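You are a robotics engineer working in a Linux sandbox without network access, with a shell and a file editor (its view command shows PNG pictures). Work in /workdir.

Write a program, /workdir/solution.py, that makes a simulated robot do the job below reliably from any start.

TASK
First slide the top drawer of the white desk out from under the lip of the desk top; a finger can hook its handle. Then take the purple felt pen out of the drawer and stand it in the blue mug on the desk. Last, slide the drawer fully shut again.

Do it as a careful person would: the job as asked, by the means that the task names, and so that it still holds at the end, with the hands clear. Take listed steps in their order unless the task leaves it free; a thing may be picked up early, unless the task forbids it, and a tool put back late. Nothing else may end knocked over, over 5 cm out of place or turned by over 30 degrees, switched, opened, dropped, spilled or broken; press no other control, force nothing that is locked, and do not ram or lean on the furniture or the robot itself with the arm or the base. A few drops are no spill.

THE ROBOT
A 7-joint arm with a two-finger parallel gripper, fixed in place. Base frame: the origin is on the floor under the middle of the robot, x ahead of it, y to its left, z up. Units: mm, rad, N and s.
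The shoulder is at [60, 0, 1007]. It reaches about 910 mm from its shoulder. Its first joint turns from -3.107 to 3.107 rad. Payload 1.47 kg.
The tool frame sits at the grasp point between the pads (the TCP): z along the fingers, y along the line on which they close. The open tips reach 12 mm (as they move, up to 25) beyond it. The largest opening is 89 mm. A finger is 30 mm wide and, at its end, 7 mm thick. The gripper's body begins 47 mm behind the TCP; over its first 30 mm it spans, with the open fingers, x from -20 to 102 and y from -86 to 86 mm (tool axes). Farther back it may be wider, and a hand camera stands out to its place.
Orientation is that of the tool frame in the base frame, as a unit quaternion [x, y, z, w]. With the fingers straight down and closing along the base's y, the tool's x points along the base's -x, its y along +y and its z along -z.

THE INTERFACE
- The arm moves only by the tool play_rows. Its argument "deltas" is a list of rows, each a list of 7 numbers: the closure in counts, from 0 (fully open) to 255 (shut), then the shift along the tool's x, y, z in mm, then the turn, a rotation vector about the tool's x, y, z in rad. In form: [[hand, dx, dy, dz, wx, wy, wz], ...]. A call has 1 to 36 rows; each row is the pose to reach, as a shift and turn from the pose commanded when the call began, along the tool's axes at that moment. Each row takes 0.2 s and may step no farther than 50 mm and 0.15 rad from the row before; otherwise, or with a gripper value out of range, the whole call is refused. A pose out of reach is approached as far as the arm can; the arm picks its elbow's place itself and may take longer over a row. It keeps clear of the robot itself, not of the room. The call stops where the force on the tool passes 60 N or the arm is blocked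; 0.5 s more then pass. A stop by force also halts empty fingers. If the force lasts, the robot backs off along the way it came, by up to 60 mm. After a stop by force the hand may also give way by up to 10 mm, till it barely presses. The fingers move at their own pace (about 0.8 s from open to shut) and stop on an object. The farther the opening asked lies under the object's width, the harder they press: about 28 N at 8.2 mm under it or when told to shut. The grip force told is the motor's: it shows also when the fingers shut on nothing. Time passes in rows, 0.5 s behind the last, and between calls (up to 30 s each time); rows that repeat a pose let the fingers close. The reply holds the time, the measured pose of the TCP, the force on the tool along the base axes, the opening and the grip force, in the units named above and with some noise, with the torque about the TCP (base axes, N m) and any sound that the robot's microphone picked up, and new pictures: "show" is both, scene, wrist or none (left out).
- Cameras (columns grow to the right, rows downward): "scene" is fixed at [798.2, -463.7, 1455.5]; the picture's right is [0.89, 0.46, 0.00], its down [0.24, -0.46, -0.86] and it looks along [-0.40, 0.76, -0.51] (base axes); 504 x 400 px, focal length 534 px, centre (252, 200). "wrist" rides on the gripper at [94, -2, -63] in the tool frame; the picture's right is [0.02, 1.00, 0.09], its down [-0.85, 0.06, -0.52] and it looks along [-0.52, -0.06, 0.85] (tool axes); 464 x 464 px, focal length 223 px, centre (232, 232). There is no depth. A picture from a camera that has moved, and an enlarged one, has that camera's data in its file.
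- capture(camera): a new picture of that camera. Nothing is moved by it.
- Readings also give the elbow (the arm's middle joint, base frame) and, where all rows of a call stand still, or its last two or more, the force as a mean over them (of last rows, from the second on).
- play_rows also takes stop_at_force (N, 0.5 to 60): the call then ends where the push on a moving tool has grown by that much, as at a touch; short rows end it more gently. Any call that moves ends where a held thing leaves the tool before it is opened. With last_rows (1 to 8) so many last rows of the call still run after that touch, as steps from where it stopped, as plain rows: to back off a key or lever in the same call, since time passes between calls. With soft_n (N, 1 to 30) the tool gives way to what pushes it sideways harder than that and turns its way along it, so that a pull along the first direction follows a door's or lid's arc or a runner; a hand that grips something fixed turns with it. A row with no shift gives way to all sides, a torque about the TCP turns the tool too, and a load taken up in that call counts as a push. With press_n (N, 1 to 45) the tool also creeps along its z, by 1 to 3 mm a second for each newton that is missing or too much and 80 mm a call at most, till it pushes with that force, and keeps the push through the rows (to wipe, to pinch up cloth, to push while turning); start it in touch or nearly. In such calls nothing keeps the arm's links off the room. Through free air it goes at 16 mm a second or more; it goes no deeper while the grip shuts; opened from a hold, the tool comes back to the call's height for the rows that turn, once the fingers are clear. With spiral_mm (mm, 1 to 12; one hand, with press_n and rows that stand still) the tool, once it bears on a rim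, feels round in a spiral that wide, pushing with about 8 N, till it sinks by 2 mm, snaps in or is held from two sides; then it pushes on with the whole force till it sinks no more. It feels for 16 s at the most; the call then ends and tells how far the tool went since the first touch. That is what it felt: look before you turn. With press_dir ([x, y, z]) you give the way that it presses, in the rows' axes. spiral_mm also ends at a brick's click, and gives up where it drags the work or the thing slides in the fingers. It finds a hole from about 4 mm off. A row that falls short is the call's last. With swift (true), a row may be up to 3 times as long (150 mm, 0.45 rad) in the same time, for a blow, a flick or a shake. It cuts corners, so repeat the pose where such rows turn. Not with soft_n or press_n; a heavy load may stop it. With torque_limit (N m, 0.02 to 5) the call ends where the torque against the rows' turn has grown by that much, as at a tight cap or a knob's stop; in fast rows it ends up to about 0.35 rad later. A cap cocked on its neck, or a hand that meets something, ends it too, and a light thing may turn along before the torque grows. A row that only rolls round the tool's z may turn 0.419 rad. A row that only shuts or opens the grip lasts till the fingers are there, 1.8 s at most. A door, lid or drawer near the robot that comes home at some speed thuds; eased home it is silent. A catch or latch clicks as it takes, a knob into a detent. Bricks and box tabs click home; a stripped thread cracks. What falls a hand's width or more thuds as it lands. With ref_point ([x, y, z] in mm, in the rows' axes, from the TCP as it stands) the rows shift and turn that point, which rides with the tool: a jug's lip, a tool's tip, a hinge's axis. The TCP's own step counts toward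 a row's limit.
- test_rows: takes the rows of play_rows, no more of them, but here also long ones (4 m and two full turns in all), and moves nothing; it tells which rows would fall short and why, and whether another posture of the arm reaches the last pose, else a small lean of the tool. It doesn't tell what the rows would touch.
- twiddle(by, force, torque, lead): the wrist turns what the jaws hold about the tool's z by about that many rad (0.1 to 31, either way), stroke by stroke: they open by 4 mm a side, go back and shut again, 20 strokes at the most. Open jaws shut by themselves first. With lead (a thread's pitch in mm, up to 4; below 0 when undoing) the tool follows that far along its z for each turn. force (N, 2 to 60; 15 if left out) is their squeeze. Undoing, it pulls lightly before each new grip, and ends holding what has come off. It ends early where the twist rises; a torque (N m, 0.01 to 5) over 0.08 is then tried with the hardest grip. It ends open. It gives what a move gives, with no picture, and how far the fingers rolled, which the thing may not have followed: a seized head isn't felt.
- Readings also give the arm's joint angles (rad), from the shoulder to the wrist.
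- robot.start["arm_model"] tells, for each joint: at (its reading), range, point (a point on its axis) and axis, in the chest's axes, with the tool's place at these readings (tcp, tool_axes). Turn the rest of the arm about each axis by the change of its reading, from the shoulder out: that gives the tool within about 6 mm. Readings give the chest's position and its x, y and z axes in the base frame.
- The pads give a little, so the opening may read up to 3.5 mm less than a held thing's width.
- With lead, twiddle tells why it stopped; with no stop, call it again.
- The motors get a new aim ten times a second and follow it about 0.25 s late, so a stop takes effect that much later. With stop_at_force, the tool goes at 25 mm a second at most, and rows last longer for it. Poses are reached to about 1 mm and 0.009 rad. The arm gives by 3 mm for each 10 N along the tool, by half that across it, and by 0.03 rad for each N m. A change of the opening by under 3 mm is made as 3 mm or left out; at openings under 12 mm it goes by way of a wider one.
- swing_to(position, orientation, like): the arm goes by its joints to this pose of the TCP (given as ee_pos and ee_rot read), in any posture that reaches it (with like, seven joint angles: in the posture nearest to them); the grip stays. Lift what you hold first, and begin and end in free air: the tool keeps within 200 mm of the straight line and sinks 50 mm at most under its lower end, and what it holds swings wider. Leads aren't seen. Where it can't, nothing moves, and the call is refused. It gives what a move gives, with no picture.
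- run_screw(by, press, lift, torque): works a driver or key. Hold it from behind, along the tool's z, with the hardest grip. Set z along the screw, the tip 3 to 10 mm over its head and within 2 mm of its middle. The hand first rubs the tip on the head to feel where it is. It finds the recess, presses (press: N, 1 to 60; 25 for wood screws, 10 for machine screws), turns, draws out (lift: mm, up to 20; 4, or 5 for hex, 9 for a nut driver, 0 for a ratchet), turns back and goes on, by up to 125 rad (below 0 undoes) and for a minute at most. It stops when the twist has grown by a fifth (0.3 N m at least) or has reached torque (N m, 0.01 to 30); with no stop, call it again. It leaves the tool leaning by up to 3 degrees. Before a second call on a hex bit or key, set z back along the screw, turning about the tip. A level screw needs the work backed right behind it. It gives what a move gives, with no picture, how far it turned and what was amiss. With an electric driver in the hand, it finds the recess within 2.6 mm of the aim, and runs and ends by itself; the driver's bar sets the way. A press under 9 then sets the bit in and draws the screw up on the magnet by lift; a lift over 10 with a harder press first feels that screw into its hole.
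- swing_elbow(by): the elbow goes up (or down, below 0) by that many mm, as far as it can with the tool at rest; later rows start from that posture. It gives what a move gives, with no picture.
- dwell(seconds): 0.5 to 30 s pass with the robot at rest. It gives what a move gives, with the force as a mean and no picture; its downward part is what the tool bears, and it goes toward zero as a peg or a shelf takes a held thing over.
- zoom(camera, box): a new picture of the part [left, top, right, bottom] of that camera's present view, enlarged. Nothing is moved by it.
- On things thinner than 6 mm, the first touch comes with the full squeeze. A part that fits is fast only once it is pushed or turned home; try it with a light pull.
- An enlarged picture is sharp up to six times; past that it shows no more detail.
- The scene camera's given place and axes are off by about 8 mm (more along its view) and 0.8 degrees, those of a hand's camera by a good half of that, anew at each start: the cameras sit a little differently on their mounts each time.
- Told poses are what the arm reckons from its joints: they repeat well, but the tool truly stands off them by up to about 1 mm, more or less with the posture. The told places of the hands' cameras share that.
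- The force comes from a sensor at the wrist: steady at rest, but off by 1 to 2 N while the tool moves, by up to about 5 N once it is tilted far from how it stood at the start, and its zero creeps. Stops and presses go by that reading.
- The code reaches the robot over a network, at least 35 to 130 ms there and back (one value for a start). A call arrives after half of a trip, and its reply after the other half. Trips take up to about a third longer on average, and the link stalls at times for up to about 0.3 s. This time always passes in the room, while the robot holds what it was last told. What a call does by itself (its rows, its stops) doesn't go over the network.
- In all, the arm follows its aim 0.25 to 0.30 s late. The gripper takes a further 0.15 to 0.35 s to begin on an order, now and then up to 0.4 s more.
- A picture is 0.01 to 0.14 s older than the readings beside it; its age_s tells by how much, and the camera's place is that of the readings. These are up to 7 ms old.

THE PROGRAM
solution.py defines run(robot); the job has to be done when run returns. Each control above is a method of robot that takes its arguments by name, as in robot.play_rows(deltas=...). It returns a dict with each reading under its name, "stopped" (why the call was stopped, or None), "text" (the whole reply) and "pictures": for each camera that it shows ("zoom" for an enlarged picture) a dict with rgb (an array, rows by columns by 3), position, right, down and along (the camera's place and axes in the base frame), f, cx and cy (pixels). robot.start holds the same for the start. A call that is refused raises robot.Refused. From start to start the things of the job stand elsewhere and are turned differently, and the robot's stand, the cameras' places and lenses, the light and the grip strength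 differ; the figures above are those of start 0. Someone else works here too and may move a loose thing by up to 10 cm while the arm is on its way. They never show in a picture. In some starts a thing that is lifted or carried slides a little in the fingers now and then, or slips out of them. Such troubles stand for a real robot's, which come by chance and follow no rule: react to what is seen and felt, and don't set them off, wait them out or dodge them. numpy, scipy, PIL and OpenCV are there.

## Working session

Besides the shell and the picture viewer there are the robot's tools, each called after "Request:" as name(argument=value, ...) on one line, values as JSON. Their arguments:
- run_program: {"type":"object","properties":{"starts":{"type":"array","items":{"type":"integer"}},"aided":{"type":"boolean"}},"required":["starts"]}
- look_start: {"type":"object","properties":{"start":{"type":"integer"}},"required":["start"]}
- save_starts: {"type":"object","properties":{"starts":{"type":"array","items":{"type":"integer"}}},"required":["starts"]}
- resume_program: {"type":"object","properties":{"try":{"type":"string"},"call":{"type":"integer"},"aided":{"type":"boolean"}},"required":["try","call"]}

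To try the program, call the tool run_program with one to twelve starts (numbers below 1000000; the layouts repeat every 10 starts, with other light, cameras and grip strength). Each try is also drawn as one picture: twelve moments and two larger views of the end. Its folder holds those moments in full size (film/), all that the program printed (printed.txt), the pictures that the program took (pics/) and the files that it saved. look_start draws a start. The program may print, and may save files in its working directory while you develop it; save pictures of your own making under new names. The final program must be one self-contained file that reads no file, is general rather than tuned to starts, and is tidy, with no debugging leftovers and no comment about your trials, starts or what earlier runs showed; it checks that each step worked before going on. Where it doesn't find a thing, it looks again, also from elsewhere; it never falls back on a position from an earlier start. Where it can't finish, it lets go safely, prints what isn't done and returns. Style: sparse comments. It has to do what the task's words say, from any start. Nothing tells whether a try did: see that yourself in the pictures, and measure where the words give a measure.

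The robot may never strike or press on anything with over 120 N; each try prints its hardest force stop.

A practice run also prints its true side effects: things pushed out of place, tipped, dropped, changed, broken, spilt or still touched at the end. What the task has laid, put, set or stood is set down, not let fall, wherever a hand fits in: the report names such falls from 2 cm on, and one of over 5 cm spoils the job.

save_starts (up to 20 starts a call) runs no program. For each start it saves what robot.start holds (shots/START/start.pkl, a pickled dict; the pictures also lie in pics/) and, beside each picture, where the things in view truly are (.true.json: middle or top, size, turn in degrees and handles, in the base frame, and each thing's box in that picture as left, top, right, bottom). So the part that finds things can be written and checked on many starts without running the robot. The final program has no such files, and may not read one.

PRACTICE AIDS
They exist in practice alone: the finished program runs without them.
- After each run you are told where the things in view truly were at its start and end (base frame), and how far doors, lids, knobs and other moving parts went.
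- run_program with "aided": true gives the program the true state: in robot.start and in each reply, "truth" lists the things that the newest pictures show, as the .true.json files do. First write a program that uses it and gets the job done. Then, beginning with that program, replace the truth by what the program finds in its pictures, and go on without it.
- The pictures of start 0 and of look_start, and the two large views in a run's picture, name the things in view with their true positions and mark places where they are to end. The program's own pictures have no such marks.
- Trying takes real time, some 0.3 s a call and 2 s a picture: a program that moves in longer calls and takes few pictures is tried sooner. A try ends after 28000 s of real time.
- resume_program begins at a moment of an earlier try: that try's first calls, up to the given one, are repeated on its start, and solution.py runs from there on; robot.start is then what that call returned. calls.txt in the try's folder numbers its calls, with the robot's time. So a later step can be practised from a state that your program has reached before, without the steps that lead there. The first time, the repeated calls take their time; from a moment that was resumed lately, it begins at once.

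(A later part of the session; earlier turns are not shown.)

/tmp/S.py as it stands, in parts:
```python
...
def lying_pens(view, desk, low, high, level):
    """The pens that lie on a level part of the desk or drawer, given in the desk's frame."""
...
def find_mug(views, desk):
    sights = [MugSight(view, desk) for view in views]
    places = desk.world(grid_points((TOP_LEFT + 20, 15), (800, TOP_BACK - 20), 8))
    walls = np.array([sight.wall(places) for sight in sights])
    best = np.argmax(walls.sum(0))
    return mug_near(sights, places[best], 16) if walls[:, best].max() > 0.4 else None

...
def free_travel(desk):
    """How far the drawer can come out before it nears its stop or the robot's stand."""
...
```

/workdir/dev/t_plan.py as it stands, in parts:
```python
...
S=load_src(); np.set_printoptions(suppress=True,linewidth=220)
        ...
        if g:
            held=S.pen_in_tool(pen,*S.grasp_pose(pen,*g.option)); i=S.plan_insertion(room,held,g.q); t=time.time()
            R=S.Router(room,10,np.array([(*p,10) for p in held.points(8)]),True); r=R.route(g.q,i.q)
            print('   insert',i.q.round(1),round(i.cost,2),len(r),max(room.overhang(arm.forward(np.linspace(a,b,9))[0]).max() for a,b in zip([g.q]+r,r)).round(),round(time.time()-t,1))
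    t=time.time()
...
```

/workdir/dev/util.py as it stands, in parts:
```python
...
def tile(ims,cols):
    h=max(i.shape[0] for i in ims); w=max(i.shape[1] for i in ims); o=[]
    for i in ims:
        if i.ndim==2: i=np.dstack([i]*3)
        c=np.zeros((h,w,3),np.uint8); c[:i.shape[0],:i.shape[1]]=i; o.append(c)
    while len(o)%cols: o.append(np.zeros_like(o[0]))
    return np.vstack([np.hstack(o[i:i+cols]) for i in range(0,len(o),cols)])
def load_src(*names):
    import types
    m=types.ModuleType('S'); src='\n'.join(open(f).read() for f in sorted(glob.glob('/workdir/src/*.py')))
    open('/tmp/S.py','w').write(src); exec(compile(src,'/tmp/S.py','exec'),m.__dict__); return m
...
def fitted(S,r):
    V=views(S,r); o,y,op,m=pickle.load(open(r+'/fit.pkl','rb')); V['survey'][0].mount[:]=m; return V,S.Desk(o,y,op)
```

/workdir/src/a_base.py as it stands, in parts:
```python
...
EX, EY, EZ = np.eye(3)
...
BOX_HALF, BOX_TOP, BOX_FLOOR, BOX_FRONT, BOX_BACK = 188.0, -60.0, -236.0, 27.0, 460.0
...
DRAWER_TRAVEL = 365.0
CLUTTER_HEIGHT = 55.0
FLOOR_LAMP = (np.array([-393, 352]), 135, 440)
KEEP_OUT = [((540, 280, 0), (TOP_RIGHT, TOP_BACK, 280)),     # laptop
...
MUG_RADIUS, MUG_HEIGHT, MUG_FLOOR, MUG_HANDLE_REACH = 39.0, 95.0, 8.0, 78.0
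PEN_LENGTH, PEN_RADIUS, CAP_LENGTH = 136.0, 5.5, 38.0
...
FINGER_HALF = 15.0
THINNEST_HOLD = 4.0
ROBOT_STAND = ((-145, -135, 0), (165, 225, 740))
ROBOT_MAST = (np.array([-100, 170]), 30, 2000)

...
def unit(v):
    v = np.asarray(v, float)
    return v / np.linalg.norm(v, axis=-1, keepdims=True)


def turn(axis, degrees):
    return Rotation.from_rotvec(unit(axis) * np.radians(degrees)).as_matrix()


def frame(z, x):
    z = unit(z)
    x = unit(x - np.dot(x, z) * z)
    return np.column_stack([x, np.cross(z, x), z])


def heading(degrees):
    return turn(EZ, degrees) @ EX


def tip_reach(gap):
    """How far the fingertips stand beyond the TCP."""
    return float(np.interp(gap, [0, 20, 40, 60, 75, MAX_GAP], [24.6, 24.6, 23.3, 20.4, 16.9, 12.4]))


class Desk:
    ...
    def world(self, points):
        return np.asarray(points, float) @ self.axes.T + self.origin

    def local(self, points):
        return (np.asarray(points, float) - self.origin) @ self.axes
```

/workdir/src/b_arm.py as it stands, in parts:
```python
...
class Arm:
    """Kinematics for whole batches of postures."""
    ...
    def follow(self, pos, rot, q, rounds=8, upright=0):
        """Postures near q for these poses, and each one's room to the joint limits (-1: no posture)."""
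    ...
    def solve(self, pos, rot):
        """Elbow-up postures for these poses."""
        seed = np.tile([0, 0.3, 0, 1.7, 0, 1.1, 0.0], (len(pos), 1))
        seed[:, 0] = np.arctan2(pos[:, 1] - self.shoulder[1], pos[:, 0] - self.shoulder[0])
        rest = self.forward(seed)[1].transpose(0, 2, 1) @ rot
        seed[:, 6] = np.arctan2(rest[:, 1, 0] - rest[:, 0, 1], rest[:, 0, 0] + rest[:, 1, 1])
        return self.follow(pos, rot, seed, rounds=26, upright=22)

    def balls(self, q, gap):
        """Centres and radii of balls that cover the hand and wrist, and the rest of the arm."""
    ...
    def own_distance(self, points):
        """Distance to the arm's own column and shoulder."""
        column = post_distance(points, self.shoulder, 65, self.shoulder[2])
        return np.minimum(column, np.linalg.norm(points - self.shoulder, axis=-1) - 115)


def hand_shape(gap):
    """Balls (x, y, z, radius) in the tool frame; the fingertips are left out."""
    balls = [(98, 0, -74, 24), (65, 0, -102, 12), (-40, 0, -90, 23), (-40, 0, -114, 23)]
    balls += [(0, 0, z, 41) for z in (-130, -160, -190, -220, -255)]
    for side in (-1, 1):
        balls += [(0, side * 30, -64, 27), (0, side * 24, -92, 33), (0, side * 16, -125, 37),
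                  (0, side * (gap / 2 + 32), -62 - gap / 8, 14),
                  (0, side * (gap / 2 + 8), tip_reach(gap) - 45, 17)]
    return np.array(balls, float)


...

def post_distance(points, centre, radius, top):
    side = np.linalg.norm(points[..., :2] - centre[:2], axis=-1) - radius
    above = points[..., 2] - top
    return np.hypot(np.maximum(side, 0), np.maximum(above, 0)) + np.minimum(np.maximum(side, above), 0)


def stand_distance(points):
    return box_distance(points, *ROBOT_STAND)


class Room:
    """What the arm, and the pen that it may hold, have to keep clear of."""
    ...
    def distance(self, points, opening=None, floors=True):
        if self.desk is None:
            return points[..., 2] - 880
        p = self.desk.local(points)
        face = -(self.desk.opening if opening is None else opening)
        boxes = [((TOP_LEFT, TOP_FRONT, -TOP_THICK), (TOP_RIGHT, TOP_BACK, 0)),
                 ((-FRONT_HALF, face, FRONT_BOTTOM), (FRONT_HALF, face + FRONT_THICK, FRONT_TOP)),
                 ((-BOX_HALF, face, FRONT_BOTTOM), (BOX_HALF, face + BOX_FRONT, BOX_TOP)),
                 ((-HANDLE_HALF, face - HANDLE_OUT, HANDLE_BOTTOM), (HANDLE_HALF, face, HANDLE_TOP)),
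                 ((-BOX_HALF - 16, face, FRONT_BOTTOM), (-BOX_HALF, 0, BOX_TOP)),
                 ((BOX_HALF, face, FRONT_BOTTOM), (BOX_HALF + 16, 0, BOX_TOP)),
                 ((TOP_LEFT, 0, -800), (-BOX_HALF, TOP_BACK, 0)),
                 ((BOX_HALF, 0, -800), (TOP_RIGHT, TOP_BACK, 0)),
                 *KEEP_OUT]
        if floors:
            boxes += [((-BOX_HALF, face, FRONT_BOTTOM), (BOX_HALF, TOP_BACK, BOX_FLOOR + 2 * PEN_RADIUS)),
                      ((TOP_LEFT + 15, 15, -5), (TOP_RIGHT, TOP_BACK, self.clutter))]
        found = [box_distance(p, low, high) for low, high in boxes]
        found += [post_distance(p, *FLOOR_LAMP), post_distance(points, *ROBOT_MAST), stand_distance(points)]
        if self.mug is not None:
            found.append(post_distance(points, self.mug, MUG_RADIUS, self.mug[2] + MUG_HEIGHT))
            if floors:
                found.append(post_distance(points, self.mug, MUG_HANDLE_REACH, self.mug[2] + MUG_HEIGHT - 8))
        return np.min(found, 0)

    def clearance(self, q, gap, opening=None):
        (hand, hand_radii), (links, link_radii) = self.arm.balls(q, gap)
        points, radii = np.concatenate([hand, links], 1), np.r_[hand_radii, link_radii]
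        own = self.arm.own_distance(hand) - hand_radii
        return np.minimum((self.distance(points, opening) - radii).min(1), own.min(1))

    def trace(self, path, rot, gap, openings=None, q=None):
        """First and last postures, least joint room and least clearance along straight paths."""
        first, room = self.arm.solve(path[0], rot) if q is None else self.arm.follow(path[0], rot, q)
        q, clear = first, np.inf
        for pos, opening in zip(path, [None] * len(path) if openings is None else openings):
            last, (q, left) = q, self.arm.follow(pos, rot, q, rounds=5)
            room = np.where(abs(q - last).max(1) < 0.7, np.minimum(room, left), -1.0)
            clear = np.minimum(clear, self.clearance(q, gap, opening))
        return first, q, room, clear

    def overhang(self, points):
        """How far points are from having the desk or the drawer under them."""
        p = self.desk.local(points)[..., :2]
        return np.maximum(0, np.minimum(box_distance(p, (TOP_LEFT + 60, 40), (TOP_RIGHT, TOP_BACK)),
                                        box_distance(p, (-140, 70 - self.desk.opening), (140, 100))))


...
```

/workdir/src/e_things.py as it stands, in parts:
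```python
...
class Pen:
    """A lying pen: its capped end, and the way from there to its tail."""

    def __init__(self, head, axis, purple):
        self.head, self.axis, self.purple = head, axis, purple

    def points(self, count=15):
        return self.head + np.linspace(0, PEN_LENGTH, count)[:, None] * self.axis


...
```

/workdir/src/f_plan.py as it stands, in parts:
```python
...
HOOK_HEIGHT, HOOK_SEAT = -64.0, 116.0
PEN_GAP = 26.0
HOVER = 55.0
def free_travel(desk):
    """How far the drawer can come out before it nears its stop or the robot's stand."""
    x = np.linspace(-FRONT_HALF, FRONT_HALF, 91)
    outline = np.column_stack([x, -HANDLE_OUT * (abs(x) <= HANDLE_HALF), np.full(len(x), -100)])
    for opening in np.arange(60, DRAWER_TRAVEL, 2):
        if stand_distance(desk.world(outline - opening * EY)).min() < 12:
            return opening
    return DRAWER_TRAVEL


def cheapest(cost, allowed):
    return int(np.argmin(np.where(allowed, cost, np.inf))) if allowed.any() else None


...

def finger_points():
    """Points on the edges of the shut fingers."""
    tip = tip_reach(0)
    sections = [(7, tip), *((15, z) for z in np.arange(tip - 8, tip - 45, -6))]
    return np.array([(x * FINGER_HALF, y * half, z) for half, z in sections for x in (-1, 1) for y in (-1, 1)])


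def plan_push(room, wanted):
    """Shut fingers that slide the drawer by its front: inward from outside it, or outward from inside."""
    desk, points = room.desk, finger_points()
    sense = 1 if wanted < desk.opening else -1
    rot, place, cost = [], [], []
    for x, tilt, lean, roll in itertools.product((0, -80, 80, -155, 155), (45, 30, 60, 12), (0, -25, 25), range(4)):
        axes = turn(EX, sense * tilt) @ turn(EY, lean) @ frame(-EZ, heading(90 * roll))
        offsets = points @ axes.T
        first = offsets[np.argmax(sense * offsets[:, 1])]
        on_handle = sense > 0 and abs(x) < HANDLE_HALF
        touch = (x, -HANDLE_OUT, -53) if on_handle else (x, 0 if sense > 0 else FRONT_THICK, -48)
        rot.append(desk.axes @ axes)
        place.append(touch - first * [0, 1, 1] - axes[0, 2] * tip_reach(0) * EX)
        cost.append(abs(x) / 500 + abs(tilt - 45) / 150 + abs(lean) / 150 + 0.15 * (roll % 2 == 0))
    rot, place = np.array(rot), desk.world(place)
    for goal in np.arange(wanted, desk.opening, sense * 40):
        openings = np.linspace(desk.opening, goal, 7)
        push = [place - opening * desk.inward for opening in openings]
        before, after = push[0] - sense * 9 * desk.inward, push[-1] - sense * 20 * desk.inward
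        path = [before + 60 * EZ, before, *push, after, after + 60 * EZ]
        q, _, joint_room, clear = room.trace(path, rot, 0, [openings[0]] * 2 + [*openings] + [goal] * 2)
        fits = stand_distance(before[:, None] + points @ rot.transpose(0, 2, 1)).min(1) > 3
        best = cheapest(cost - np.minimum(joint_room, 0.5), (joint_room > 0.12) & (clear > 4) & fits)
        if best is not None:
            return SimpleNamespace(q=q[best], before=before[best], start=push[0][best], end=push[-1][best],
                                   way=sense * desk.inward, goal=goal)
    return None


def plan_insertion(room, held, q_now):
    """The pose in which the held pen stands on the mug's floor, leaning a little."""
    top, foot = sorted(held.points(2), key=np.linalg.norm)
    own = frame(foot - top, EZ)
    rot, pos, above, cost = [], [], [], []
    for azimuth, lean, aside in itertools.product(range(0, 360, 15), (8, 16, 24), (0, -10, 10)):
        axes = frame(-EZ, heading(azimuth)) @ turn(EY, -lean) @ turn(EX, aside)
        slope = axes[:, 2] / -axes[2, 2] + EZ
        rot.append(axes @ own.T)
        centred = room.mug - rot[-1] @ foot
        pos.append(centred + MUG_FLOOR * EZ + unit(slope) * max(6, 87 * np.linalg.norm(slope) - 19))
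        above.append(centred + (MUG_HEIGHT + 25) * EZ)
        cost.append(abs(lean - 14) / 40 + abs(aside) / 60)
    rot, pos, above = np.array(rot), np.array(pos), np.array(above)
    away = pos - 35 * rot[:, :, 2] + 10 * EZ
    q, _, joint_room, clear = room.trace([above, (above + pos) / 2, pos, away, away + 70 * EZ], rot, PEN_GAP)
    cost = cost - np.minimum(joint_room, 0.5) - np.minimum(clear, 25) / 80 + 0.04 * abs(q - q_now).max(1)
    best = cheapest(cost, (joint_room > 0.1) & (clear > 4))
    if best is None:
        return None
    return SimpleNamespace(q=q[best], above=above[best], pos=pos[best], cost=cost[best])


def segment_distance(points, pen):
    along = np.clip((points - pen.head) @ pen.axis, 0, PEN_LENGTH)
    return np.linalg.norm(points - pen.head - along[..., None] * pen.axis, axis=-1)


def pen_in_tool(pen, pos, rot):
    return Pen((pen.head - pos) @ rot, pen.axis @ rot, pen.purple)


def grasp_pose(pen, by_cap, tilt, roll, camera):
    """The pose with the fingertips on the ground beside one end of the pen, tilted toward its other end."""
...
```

```bash
cd /workdir && python - <<'E'
s=open('src/a_base.py').read()
s=s.replace("ROBOT_STAND = ((-145, -135, 0), (165, 225, 740))","ROBOT_STAND = ((-140, -130, 0), (160, 220, 740))")
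open('src/a_base.py','w').write(s)
s=open('src/f_plan.py').read()
s=s.replace("""    for opening in np.arange(60, DRAWER_TRAVEL, 2):
        if stand_distance(desk.world(outline - opening * EY)).min() < 12:
            return opening
""","""    for opening in np.arange(60, DRAWER_TRAVEL):
        if stand_distance(desk.world(outline - (opening + 7) * EY)).min() < 8:
            return opening
""")
i=s.index("def finger_points"); j=s.index("def plan_push")
s=s[:i]+'''def finger_points(gap):
    """Points on the fingers' outer edges."""
    tip = tip_reach(gap)
    sections = [(7, tip), *((15, z) for z in np.arange(tip - 8, tip - 40, -5)), (22, tip - 40), (22, tip - 48)]
    return np.array([(x * FINGER_HALF, y * (gap / 2 + thick), z)
                     for thick, z in sections for x in (-1, 1) for y in (-1, 1)])


'''+s[j:]
s=s.replace("desk, points = room.desk, finger_points()","desk, points = room.desk, finger_points(0)")
s=s.replace("first = offsets[np.argmax(sense * offsets[:, 1])]","first = offsets[np.argmax(sense * offsets[:8, 1])]")
i=s.index("def plan_insertion"); j=s.index("def segment_distance")
s=s[:i]+'''def plan_insertion(room, held, q_now):
    """The pose in which the held pen stands on the mug's floor, or as near it as the rim lets the fingers go."""
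    top, foot = held.points(2)
    own = frame(foot - top, EZ)
    rot, pos, above, cost = [], [], [], []
    for azimuth, lean, aside in itertools.product(range(0, 360, 15), (8, 16, 24), (0, -10, 10)):
        axes = frame(-EZ, heading(azimuth)) @ turn(EY, -lean) @ turn(EX, aside)
        slope = axes[:, 2] / -axes[2, 2] + EZ
        rot.append(axes @ own.T)
        centred = room.mug - rot[-1] @ foot
        pos.append(centred + MUG_FLOOR * EZ + unit(slope) * max(6, 87 * np.linalg.norm(slope) - 19))
        above.append(centred + (MUG_HEIGHT + 25) * EZ)
        cost.append(abs(lean - 14) / 40 + abs(aside) / 60)
    rot, pos, above = np.array(rot), np.array(pos), np.array(above)
    fingers = pos[:, None] + finger_points(RELEASE_GAP) @ rot.transpose(0, 2, 1) - room.mug
    within = np.maximum(MUG_RADIUS - 9 - np.linalg.norm(fingers[..., :2], axis=2), 0)
    drop = np.maximum(MUG_HEIGHT + 3 - fingers[..., 2] - 5 * within, 0).max(1)
    pos = pos + np.outer(drop, EZ)
    away = pos - 40 * rot[:, :, 2] + 12 * EZ
    q, _, joint_room, clear = room.trace([above, (above + pos) / 2, pos, away, away + 70 * EZ], rot, RELEASE_GAP)
    cost = cost + (drop / 14) ** 2 + drop / 40 - np.minimum(joint_room, 0.5) - np.minimum(clear, 25) / 80
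    best = cheapest(cost + 0.04 * abs(q - q_now).max(1), (joint_room > 0.1) & (clear > 3) & (drop < 35))
    if best is None:
        return None
    return SimpleNamespace(q=q[best], above=above[best], pos=pos[best], drop=drop[best], cost=cost[best])


'''+s[j:]
i=s.index("def pen_in_tool")
s=s[:i]+'''def grasp_pose(pen, by_cap, inset, tilt, roll, camera):
    """Fingertips on the ground astride the pen, tilted toward its long end; and the pen in the tool's frame."""
    along = pen.axis if by_cap else -pen.axis
    end = pen.points(2)[0 if by_cap else 1]
    sin, cos = np.sin(np.radians(tilt)), np.cos(np.radians(tilt))
    up = turn(along, roll) @ EZ
    z, forward = along * sin - up * cos, along * cos + up * sin
    depth = PEN_RADIUS - (PEN_GAP / 2 + 5) * abs(np.sin(np.radians(roll))) + 2 * FINGER_HALF * min(sin, 0)
    heel = end + inset * along - depth * up
    pos, rot = heel + FINGER_HALF * forward - tip_reach(PEN_GAP) * z, frame(z, camera * forward)
    return pos, rot, Pen((end - pos) @ rot, along @ rot)


def plan_grasp(room, pen, others, q_now):
    """The grasp that fits in, lets the pen out and suits the mug best, with its way in and out."""
    desk = room.desk
    options = np.array(list(itertools.product((1, 0), (7, 18, 29, 41, 53), (12, 0, 22, 32, -10),
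                                              (0, -4, 4, -8, 8), (1, -1))))
    pos, rot, held = (np.array(column) for column in zip(*(grasp_pose(pen, *option) for option in options)))
    _, _, joint_room, clear = room.trace([pos + 200 * EZ, pos + 100 * EZ, pos], rot, PEN_GAP, first=2)
    tips = np.array(list(itertools.product((-15, 0, 15), (-22, -13, 13, 22), [tip_reach(PEN_GAP) - 4])))
    tips = pos[:, None] + tips @ rot.transpose(0, 2, 1)
    crowding = sum(np.maximum(PEN_RADIUS + 6 - segment_distance(tips, other).min(1), 0) for other in others)
    by_cap, inset, tilt, roll, camera = options.T
    cost = 0.25 * (1 - by_cap) + abs(tilt - 12) / 60 + abs(roll) / 16 + 0.3 * (camera < 0) + crowding / 6
    to_mug = {}
    fitting = np.flatnonzero((joint_room > 0.08) & (clear > 1))
    for i in fitting:
        key = (inset[i], tilt[i], camera[i])
        if key not in to_mug:
            to_mug[key] = plan_insertion(room, held[i], q_now)
        cost[i] += np.inf if to_mug[key] is None else to_mug[key].cost
    fitting = fitting[np.argsort((cost - np.minimum(clear, 15) / 10)[fitting])[:60]]
    if not len(fitting):
        return None

    x, _, z = desk.local(pen.points(3)[1])
    exits = [(0, 0, 80)]
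    if z < BOX_TOP:
        exits = list(itertools.product((0, -70 * np.sign(x)), (0, -50, -110, -170, 50), [210]))
    index, leave = np.repeat(fitting, len(exits)), np.tile(exits, (len(fitting), 1)) @ desk.axes.T
    lifts = [HOVER * EZ + share * leave for share in np.linspace(1, 0, 12)]
    path = [pos[index] + lift for lift in (*lifts, 35 * EZ, 18 * EZ, 0)]
    q, _, joint_room, clear = room.trace(path, rot[index], PEN_GAP)
    pen_clear = np.array([room.distance(pen.points(8) + lift[:, None], floors=False).min(1) for lift in lifts])
    cost = (cost[index] - np.minimum(joint_room, 0.5) - np.minimum(clear, 15) / 10
            - np.minimum(pen_clear, 35).mean(0) / 60 + np.linalg.norm(leave[:, :2], axis=1) / 1500)
    allowed = (joint_room > 0.08) & (clear > 1) & (pen_clear.min(0) > min(18, pen_clear[-1, 0] - 1))
    best = cheapest(cost, allowed & np.isfinite(cost))
    if best is None:
        return None
    return SimpleNamespace(option=options[index[best]], q=q[best], leave=leave[best], clear=clear[best])
'''
s=s.replace("PEN_GAP = 26.0","PEN_GAP, RELEASE_GAP = 24.0, 19.0")
open('src/f_plan.py','w').write(s)
s=open('src/b_arm.py').read()
i=s.index("    def trace("); j=s.index("    def overhang")
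s=s[:i]+'''    def trace(self, path, rot, gap, openings=None, first=0):
        """Along straight paths: first and last postures, least joint room, least clearance from a point on."""
        start, room = self.arm.solve(path[0], rot)
        q, clear = start, np.inf
        for i, pos in enumerate(path):
            last, (q, left) = q, self.arm.follow(pos, rot, q, rounds=5)
            room = np.where(abs(q - last).max(1) < 0.7, np.minimum(room, left), -1.0)
            if i >= first:
                clear = np.minimum(clear, self.clearance(q, gap, None if openings is None else openings[i]))
        return start, q, room, clear

'''+s[j:]
s=s.replace("""                  (0, side * (gap / 2 + 32), -62 - gap / 8, 14),
                  (0, side * (gap / 2 + 8), tip_reach(gap) - 45, 17)]""","""                  (0, side * (gap / 2 + 31), -62 - gap / 8, 13),
                  (0, side * (gap / 2 + 8), tip_reach(gap) - 55, 15)]""")
open('src/b_arm.py','w').write(s)
s=open('src/e_things.py').read()
s=s.replace('''    """A lying pen: its capped end, and the way from there to its tail."""

    def __init__(self, head, axis, purple):''','''    """One end of a pen (the capped one, or the upper one of a held pen) and the way to its other end."""

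    def __init__(self, head, axis, purple=True):''')
open('src/e_things.py','w').write(s)
s=open('dev/t_plan.py').read()
s=s.replace("held=S.pen_in_tool(pen,*S.grasp_pose(pen,*g.option))","held=S.grasp_pose(pen,*g.option)[2]").replace("round(i.cost,2),len(r)","round(i.cost,2),'drop',i.drop.round(),len(r)")
open('dev/t_plan.py','w').write(s)
E
cd dev; python t_plan.py
```

```text
0 free 346.0 hook 1 346.0 [ 0.3  0.6 -0.   2.   1.4  0.8  0.7] 0.1
   route 2 0.0
   grasp (array([ 1,  7, 12,  0,  1]), array([  0., -50., 210.]), array([ 0.8,  0.3,  0. ,  2.2, -0.3,  0.6,  1.5]), np.float64(18.1)) 6.6
   insert [ 0.4  0.6 -0.   1.5  1.4  0.6  1.4] -0.49 drop 0.0 2 0.0 0.1
   push 0.0 [ 165. -374.  -41.] [-0.42  0.64 -0.64] 0.2
1 free 364.0 hook 1 364.0 [0.2 0.6 0.  2.  1.2 0.9 0.7] 0.0
   route 2 0.0
   grasp (array([ 1,  7, 12,  0, -1]), array([  -0., -110.,  210.]), array([0.5, 0.1, 0. , 2.4, 0.3, 0.5, 2. ]), np.float64(30.9)) 5.8
   insert [ 0.9  0.8 -0.   1.1 -1.2  1.2  1.8] -0.76 drop 0.0 2 0.0 0.1
   push 0.0 [  90. -411.  -46.] [-0.42  0.64 -0.64] 0.2
2 free 318.0 hook 1 318.0 [-0.3  0.7  0.   1.9  0.9  1.   0.6] 0.0
   route 2 0.0
   grasp (array([ 0, 29, 12, -8,  1]), array([  0.,  50., 210.]), array([ 0.4, -0.1, -0. ,  2.6, -0.3,  0.8,  1.8]), np.float64(17.6)) 5.5
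   insert [ 0.   0.3 -0.   2.   1.5  0.9  1.1] -0.59 drop 0.0 2 0.0 0.2
   push 0.0 [  10. -365.  -46.] [-0.42  0.64 -0.64] 0.2
3 free 251.0 hook 1 251.0 [0.5 0.7 0.  2.  1.  1.  0.5] 0.0
   route 2 0.0
   grasp (array([ 1, 29, 12,  8,  1]), array([ 70.,  -0., 210.]), array([ 1. ,  0.1, -0. ,  2.4,  0.3,  0.8, -1.9]), np.float64(3.2)) 2.0
   insert [ 1.5  0.8 -0.   1.2 -1.   1.2 -1.1] 0.96 drop 12.0 2 0.0 0.1
   push 0.0 [  10. -298.  -46.] [-0.42  0.64 -0.64] 0.2
4 free 354.0 hook 1 249.0 [-0.5  0.4 -0.   2.4  1.4  0.8  0.4] 0.3
   route 2 0.0
   more 354.0
   grasp (array([ 1,  7, 12,  0,  1]), array([  0.,   0., 210.]), array([ 0.4, -0.1,  0. ,  2.6, -0.2,  0.8,  2.4]), np.float64(29.6)) 5.9
   insert [-0.2  0.7 -0.   1.3  0.7  0.2  2.4] -0.33 drop 0.0 2 0.0 0.1
   push 0.0 [ 165. -382.  -41.] [-0.42  0.64 -0.64] 0.2
5 free 365.0 hook -1 365.0 [-0.4  0.2 -0.   2.8  1.9  0.8  0.1] 0.0
   route 3 0.1
   push 0.0 [  -0. -411.  -46.] [-0.    0.71 -0.71] 0.2
6 free 283.0 hook 1 283.0 [-1.2  0.6  0.   2.   0.9  1.   0.5] 0.0
   route 1 0.0
   grasp (array([ 1, 18,  0, -8, -1]), array([  70., -110.,  210.]), array([-0.8, -0.1, -0. ,  2.7,  0.3,  0.5,  0.1]), np.float64(2.2)) 3.7
   insert [-0.4  0.9 -0.   1.1 -2.   0.7  2.2] -0.43 drop 0.0 2 0.0 0.1
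   push 0.0 [  10. -330.  -46.] [-0.42  0.64 -0.64] 0.2
7 free 365.0 hook -1 365.0 [ 0.5  0.2 -0.   2.8  2.6  0.6  0.1] 0.1
   route 2 0.1
   grasp (array([ 0,  7, 12,  0, -1]), array([  0.,   0., 210.]), array([ 0.3,  0.2, -0. ,  2.2, -0.2,  0.9, -0.6]), np.float64(30.9)) 6.6
   insert [ 0.8  0.8  0.   1.3  0.1 -0.1 -0.1] -0.76 drop 0.0 2 0.0 0.1
   push 0.0 [   0. -411.  -46.] [ 0.    0.71 -0.71] 0.2
8 free 365.0 hook -1 365.0 [-1.2  0.2 -0.   2.9  1.9  0.8  0.1] 0.1
   route 2 0.0
   push 0.0 [   0. -411.  -46.] [-0.    0.71 -0.71] 0.2
9 free 333.0 hook 1 333.0 [-1.1  0.8 -0.   1.8  0.9  1.   0.7] 0.1
   route 2 0.0
   grasp (array([ 1, 29, 12,  8,  1]), array([  0., -50., 210.]), array([-0.7,  0.1, -0. ,  2.4, -0.4,  0.4,  1.6]), np.float64(2.0)) 5.9
   insert [-1.   0.5  0.   1.6  1.2  1.3  1.1] -0.59 drop 0.0 2 0.0 0.1
   push 0.0 [  80. -379.  -46.] [-0.    0.71 -0.71] 0.2
```

```bash
cd /workdir && python - <<'E'
s=open('src/b_arm.py').read()
s=s.replace('''def post_distance(points, centre, radius, top):
    side = np.linalg.norm(points[..., :2] - centre[:2], axis=-1) - radius
    above = points[..., 2] - top
''','''def post_distance(points, foot, radius, height):
    side = np.linalg.norm(points[..., :2] - foot[:2], axis=-1) - radius
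    above = abs(points[..., 2] - foot[2] - height / 2) - height / 2
''')
s=s.replace("post_distance(points, self.shoulder, 65, self.shoulder[2])","post_distance(points, self.shoulder * [1, 1, 0], 65, self.shoulder[2])")
s=s.replace("self.mug[2] + MUG_HEIGHT","MUG_HEIGHT")
open('src/b_arm.py','w').write(s)
s=open('src/a_base.py').read()
s=s.replace("(np.array([-393, 352]), 135, 440)","((-393, 352, -760), 135, 1200)").replace("(np.array([-100, 170]), 30, 2000)","((-100, 170, 0), 30, 2000)")
open('src/a_base.py','w').write(s)
E
cd dev; cat > t_g.py <<'E'
from util import *
S=load_src(); np.set_printoptions(suppress=True,linewidth=220)
OP={0:331.7,1:350,2:304.6,3:235,4:250.7,6:269.6,7:356.5,9:314.5}
for s in (2,3,6,9):
    V,D=fitted(S,f'/workdir/runs/011_start{s}'); st=start(s); arm=S.Arm(st); room=S.Room(arm); room.desk=D; room.mug=S.find_mug(V['survey']+V['near'],D)
    o=S.free_travel(D); D.opening=OP[s]; pens=S.lying_pens(V['drawer'][0],D,(-195,-OP[s]+20),(195,-OP[s]+460),-236); D.opening=o
    for p in pens: p.head=p.head-(o-OP[s])*D.inward
    pen=[p for p in pens if p.purple][0]; print(s,D.local(pen.points(2)).round().tolist())
    g=S.plan_grasp(room,pen,[p for p in pens if not p.purple],np.zeros(7)); print(g.option,g.clear,g.leave@D.axes)
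    P,R,_=S.grasp_pose(pen,*g.option); q=g.q[None]
    for lift in [55*S.EZ+g.leave*k for k in (1,.75,.5,.25,0)]+[0]:
        q,rm=arm.follow((P+lift)[None],R[None],q); (h,hr),(l,lr)=arm.balls(q,24); pts=np.r_[h[0],l[0]]; c=room.distance(pts)-np.r_[hr,lr]; I=np.argsort(c)[:3]
        print('  ',rm.round(2),c[I].round(),I,D.local(pts[I]).round().tolist(),(arm.own_distance(h)-hr).min().round(),q[0].round(1))
E
python t_g.py
```

```text
2 [[0.0, -243.0, -230.0], [-130.0, -203.0, -230.0]]
[ 0 29 12 -8  1] 17.634016144444928 [  0.  50. 210.]
   [0.56] [121. 124. 129.] [ 9 12 10] [[-93.0, -120.0, 116.0], [-89.0, -108.0, 115.0], [-99.0, -121.0, 144.0]] 136.0 [ 0.4 -0.1 -0.   2.6 -0.3  0.8  1.8]
   [0.51] [115. 117. 119.] [18  9 13] [[-102.0, -187.0, 38.0], [-93.0, -133.0, 63.0], [-91.0, -149.0, 32.0]] 120.0 [ 0.4  0.1 -0.   2.7 -0.4  0.6  1.9]
   [0.49] [79. 82. 84.] [ 2 18 14] [[-144.0, -158.0, 32.0], [-102.0, -199.0, -14.0], [-111.0, -202.0, 19.0]] 116.0 [ 0.4  0.2 -0.1  2.7 -0.5  0.4  2. ]
   [0.52] [36. 52. 54.] [ 2  3 14] [[-144.0, -171.0, -20.0], [-147.0, -166.0, 3.0], [-111.0, -215.0, -33.0]] 125.0 [ 0.5  0.4 -0.2  2.6 -0.7  0.2  2.2]
   [0.59] [19. 21. 37.] [ 3  2 14] [[-147.0, -178.0, -50.0], [-144.0, -183.0, -73.0], [-111.0, -227.0, -86.0]] 144.0 [ 0.6  0.7 -0.3  2.6 -0.9  0.   2.3]
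   [0.64] [18. 21. 30.] [ 3  2 13] [[-147.0, -178.0, -105.0], [-144.0, -183.0, -128.0], [-91.0, -186.0, -180.0]] 163.0 [ 0.6  0.9 -0.4  2.4 -0.9 -0.1  2.4]
3 [[-55.0, -189.0, -230.0], [-178.0, -130.0, -230.0]]
[ 1 29 12  8  1] 3.2366626130554437 [ 70.  -0. 210.]
   [0.73] [113. 126. 131.] [13 18 28] [[-20.0, -186.0, 91.0], [-2.0, -150.0, 85.0], [-187.0, -492.0, 402.0]] 159.0 [ 1.   0.1 -0.   2.4  0.3  0.8 -1.9]
   [0.69] [67. 81. 89.] [13  9 18] [[-37.0, -186.0, 38.0], [-33.0, -194.0, 72.0], [-20.0, -150.0, 32.0]] 144.0 [ 1.   0.2  0.   2.5  0.3  0.6 -1.9]
   [0.67] [36. 36. 45.] [ 9 13 12] [[-51.0, -194.0, 19.0], [-55.0, -186.0, -14.0], [-56.0, -205.0, 22.0]] 138.0 [ 1.   0.4  0.1  2.5  0.4  0.5 -2. ]
   [0.69] [13. 17. 19.] [ 9 12 10] [[-68.0, -194.0, -33.0], [-73.0, -205.0, -30.0], [-59.0, -187.0, -7.0]] 140.0 [ 1.   0.5  0.1  2.5  0.5  0.3 -2. ]
   [0.75] [3. 4. 6.] [ 9 10 12] [[-86.0, -194.0, -86.0], [-76.0, -187.0, -59.0], [-91.0, -205.0, -83.0]] 152.0 [ 1.   0.7  0.2  2.4  0.5  0.2 -2. ]
   [0.86] [3. 4. 6.] [ 9 10 12] [[-86.0, -194.0, -141.0], [-76.0, -187.0, -114.0], [-91.0, -205.0, -138.0]] 179.0 [ 1.   0.9  0.2  2.3  0.5  0.1 -2.1]
6 [[-18.0, -24.0, -230.0], [-143.0, -79.0, -230.0]]
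[ 1 18  0 -8 -1] 2.2130512601161527 [  70. -110.  210.]
   [0.49] [124. 129. 131.] [28  0 18] [[-228.0, -425.0, 403.0], [116.0, -119.0, 129.0], [32.0, -172.0, 83.0]] 96.0 [-0.8 -0.1  0.   2.7  0.3  0.5  0.1]
   [0.51] [85. 92. 95.] [ 0  9 12] [[99.0, -92.0, 76.0], [-3.0, -103.0, 71.0], [-8.0, -92.0, 73.0]] 97.0 [-0.7  0.1  0.1  2.6  0.4  0.3  0.1]
   [0.58] [42. 48. 52.] [ 0  9 12] [[81.0, -64.0, 24.0], [-21.0, -76.0, 18.0], [-26.0, -64.0, 21.0]] 111.0 [-0.7  0.4  0.1  2.6  0.5  0.1  0.1]
   [0.69] [11. 21. 21.] [ 0  9 10] [[64.0, -37.0, -29.0], [-38.0, -48.0, -34.0], [-34.0, -57.0, -8.0]] 137.0 [-0.7  0.6  0.2  2.5  0.5  0.   0.1]
   [0.82] [ 2. 13. 15.] [11  4 10] [[-47.0, -41.0, -28.0], [-40.0, -56.0, -26.0], [-52.0, -30.0, -60.0]] 170.0 [-0.6  0.8  0.2  2.3  0.6 -0.1  0.1]
   [0.94] [20. 24. 24.] [6 5 7] [[-37.0, -64.0, -21.0], [-38.0, -60.0, -51.0], [-35.0, -68.0, 8.0]] 195.0 [-0.7  1.   0.2  2.2  0.5 -0.2  0.1]
9 [[-4.0, -34.0, -230.0], [129.0, -65.0, -230.0]]
[ 0 29 12 -8  1] 16.912346028210678 [  0. -50. 210.]
   [0.6] [57. 62. 65.] [14 17 18] [[108.0, -92.0, 124.0], [111.0, -80.0, 127.0], [100.0, -96.0, 91.0]] 221.0 [-0.9  0.3 -0.   2.1  0.4  0.7 -2.5]
   [0.56] [36. 38. 41.] [14 17 15] [[108.0, -79.0, 72.0], [111.0, -67.0, 75.0], [111.0, -90.0, 98.0]] 225.0 [-0.9  0.4  0.   2.1  0.4  0.6 -2.5]
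   [0.53] [24. 25. 28.] [14 17 15] [[108.0, -67.0, 19.0], [111.0, -55.0, 22.0], [111.0, -78.0, 46.0]] 235.0 [-0.9  0.6  0.1  2.1  0.5  0.5 -2.5]
   [0.51] [16. 24. 25.] [15 14 16] [[111.0, -65.0, -7.0], [108.0, -54.0, -33.0], [115.0, -79.0, 24.0]] 252.0 [-0.9  0.7  0.1  2.   0.5  0.4 -2.5]
   [0.49] [18. 20. 21.] [ 3 16  2] [[148.0, -88.0, -50.0], [115.0, -66.0, -29.0], [144.0, -83.0, -73.0]] 273.0 [-0.9  0.9  0.1  1.9  0.5  0.4 -2.6]
   [0.46] [17. 21. 30.] [3 2 5] [[148.0, -88.0, -105.0], [144.0, -83.0, -128.0], [118.0, -88.0, -52.0]] 292.0 [-0.9  1.1  0.1  1.8  0.5  0.3 -2.6]
```

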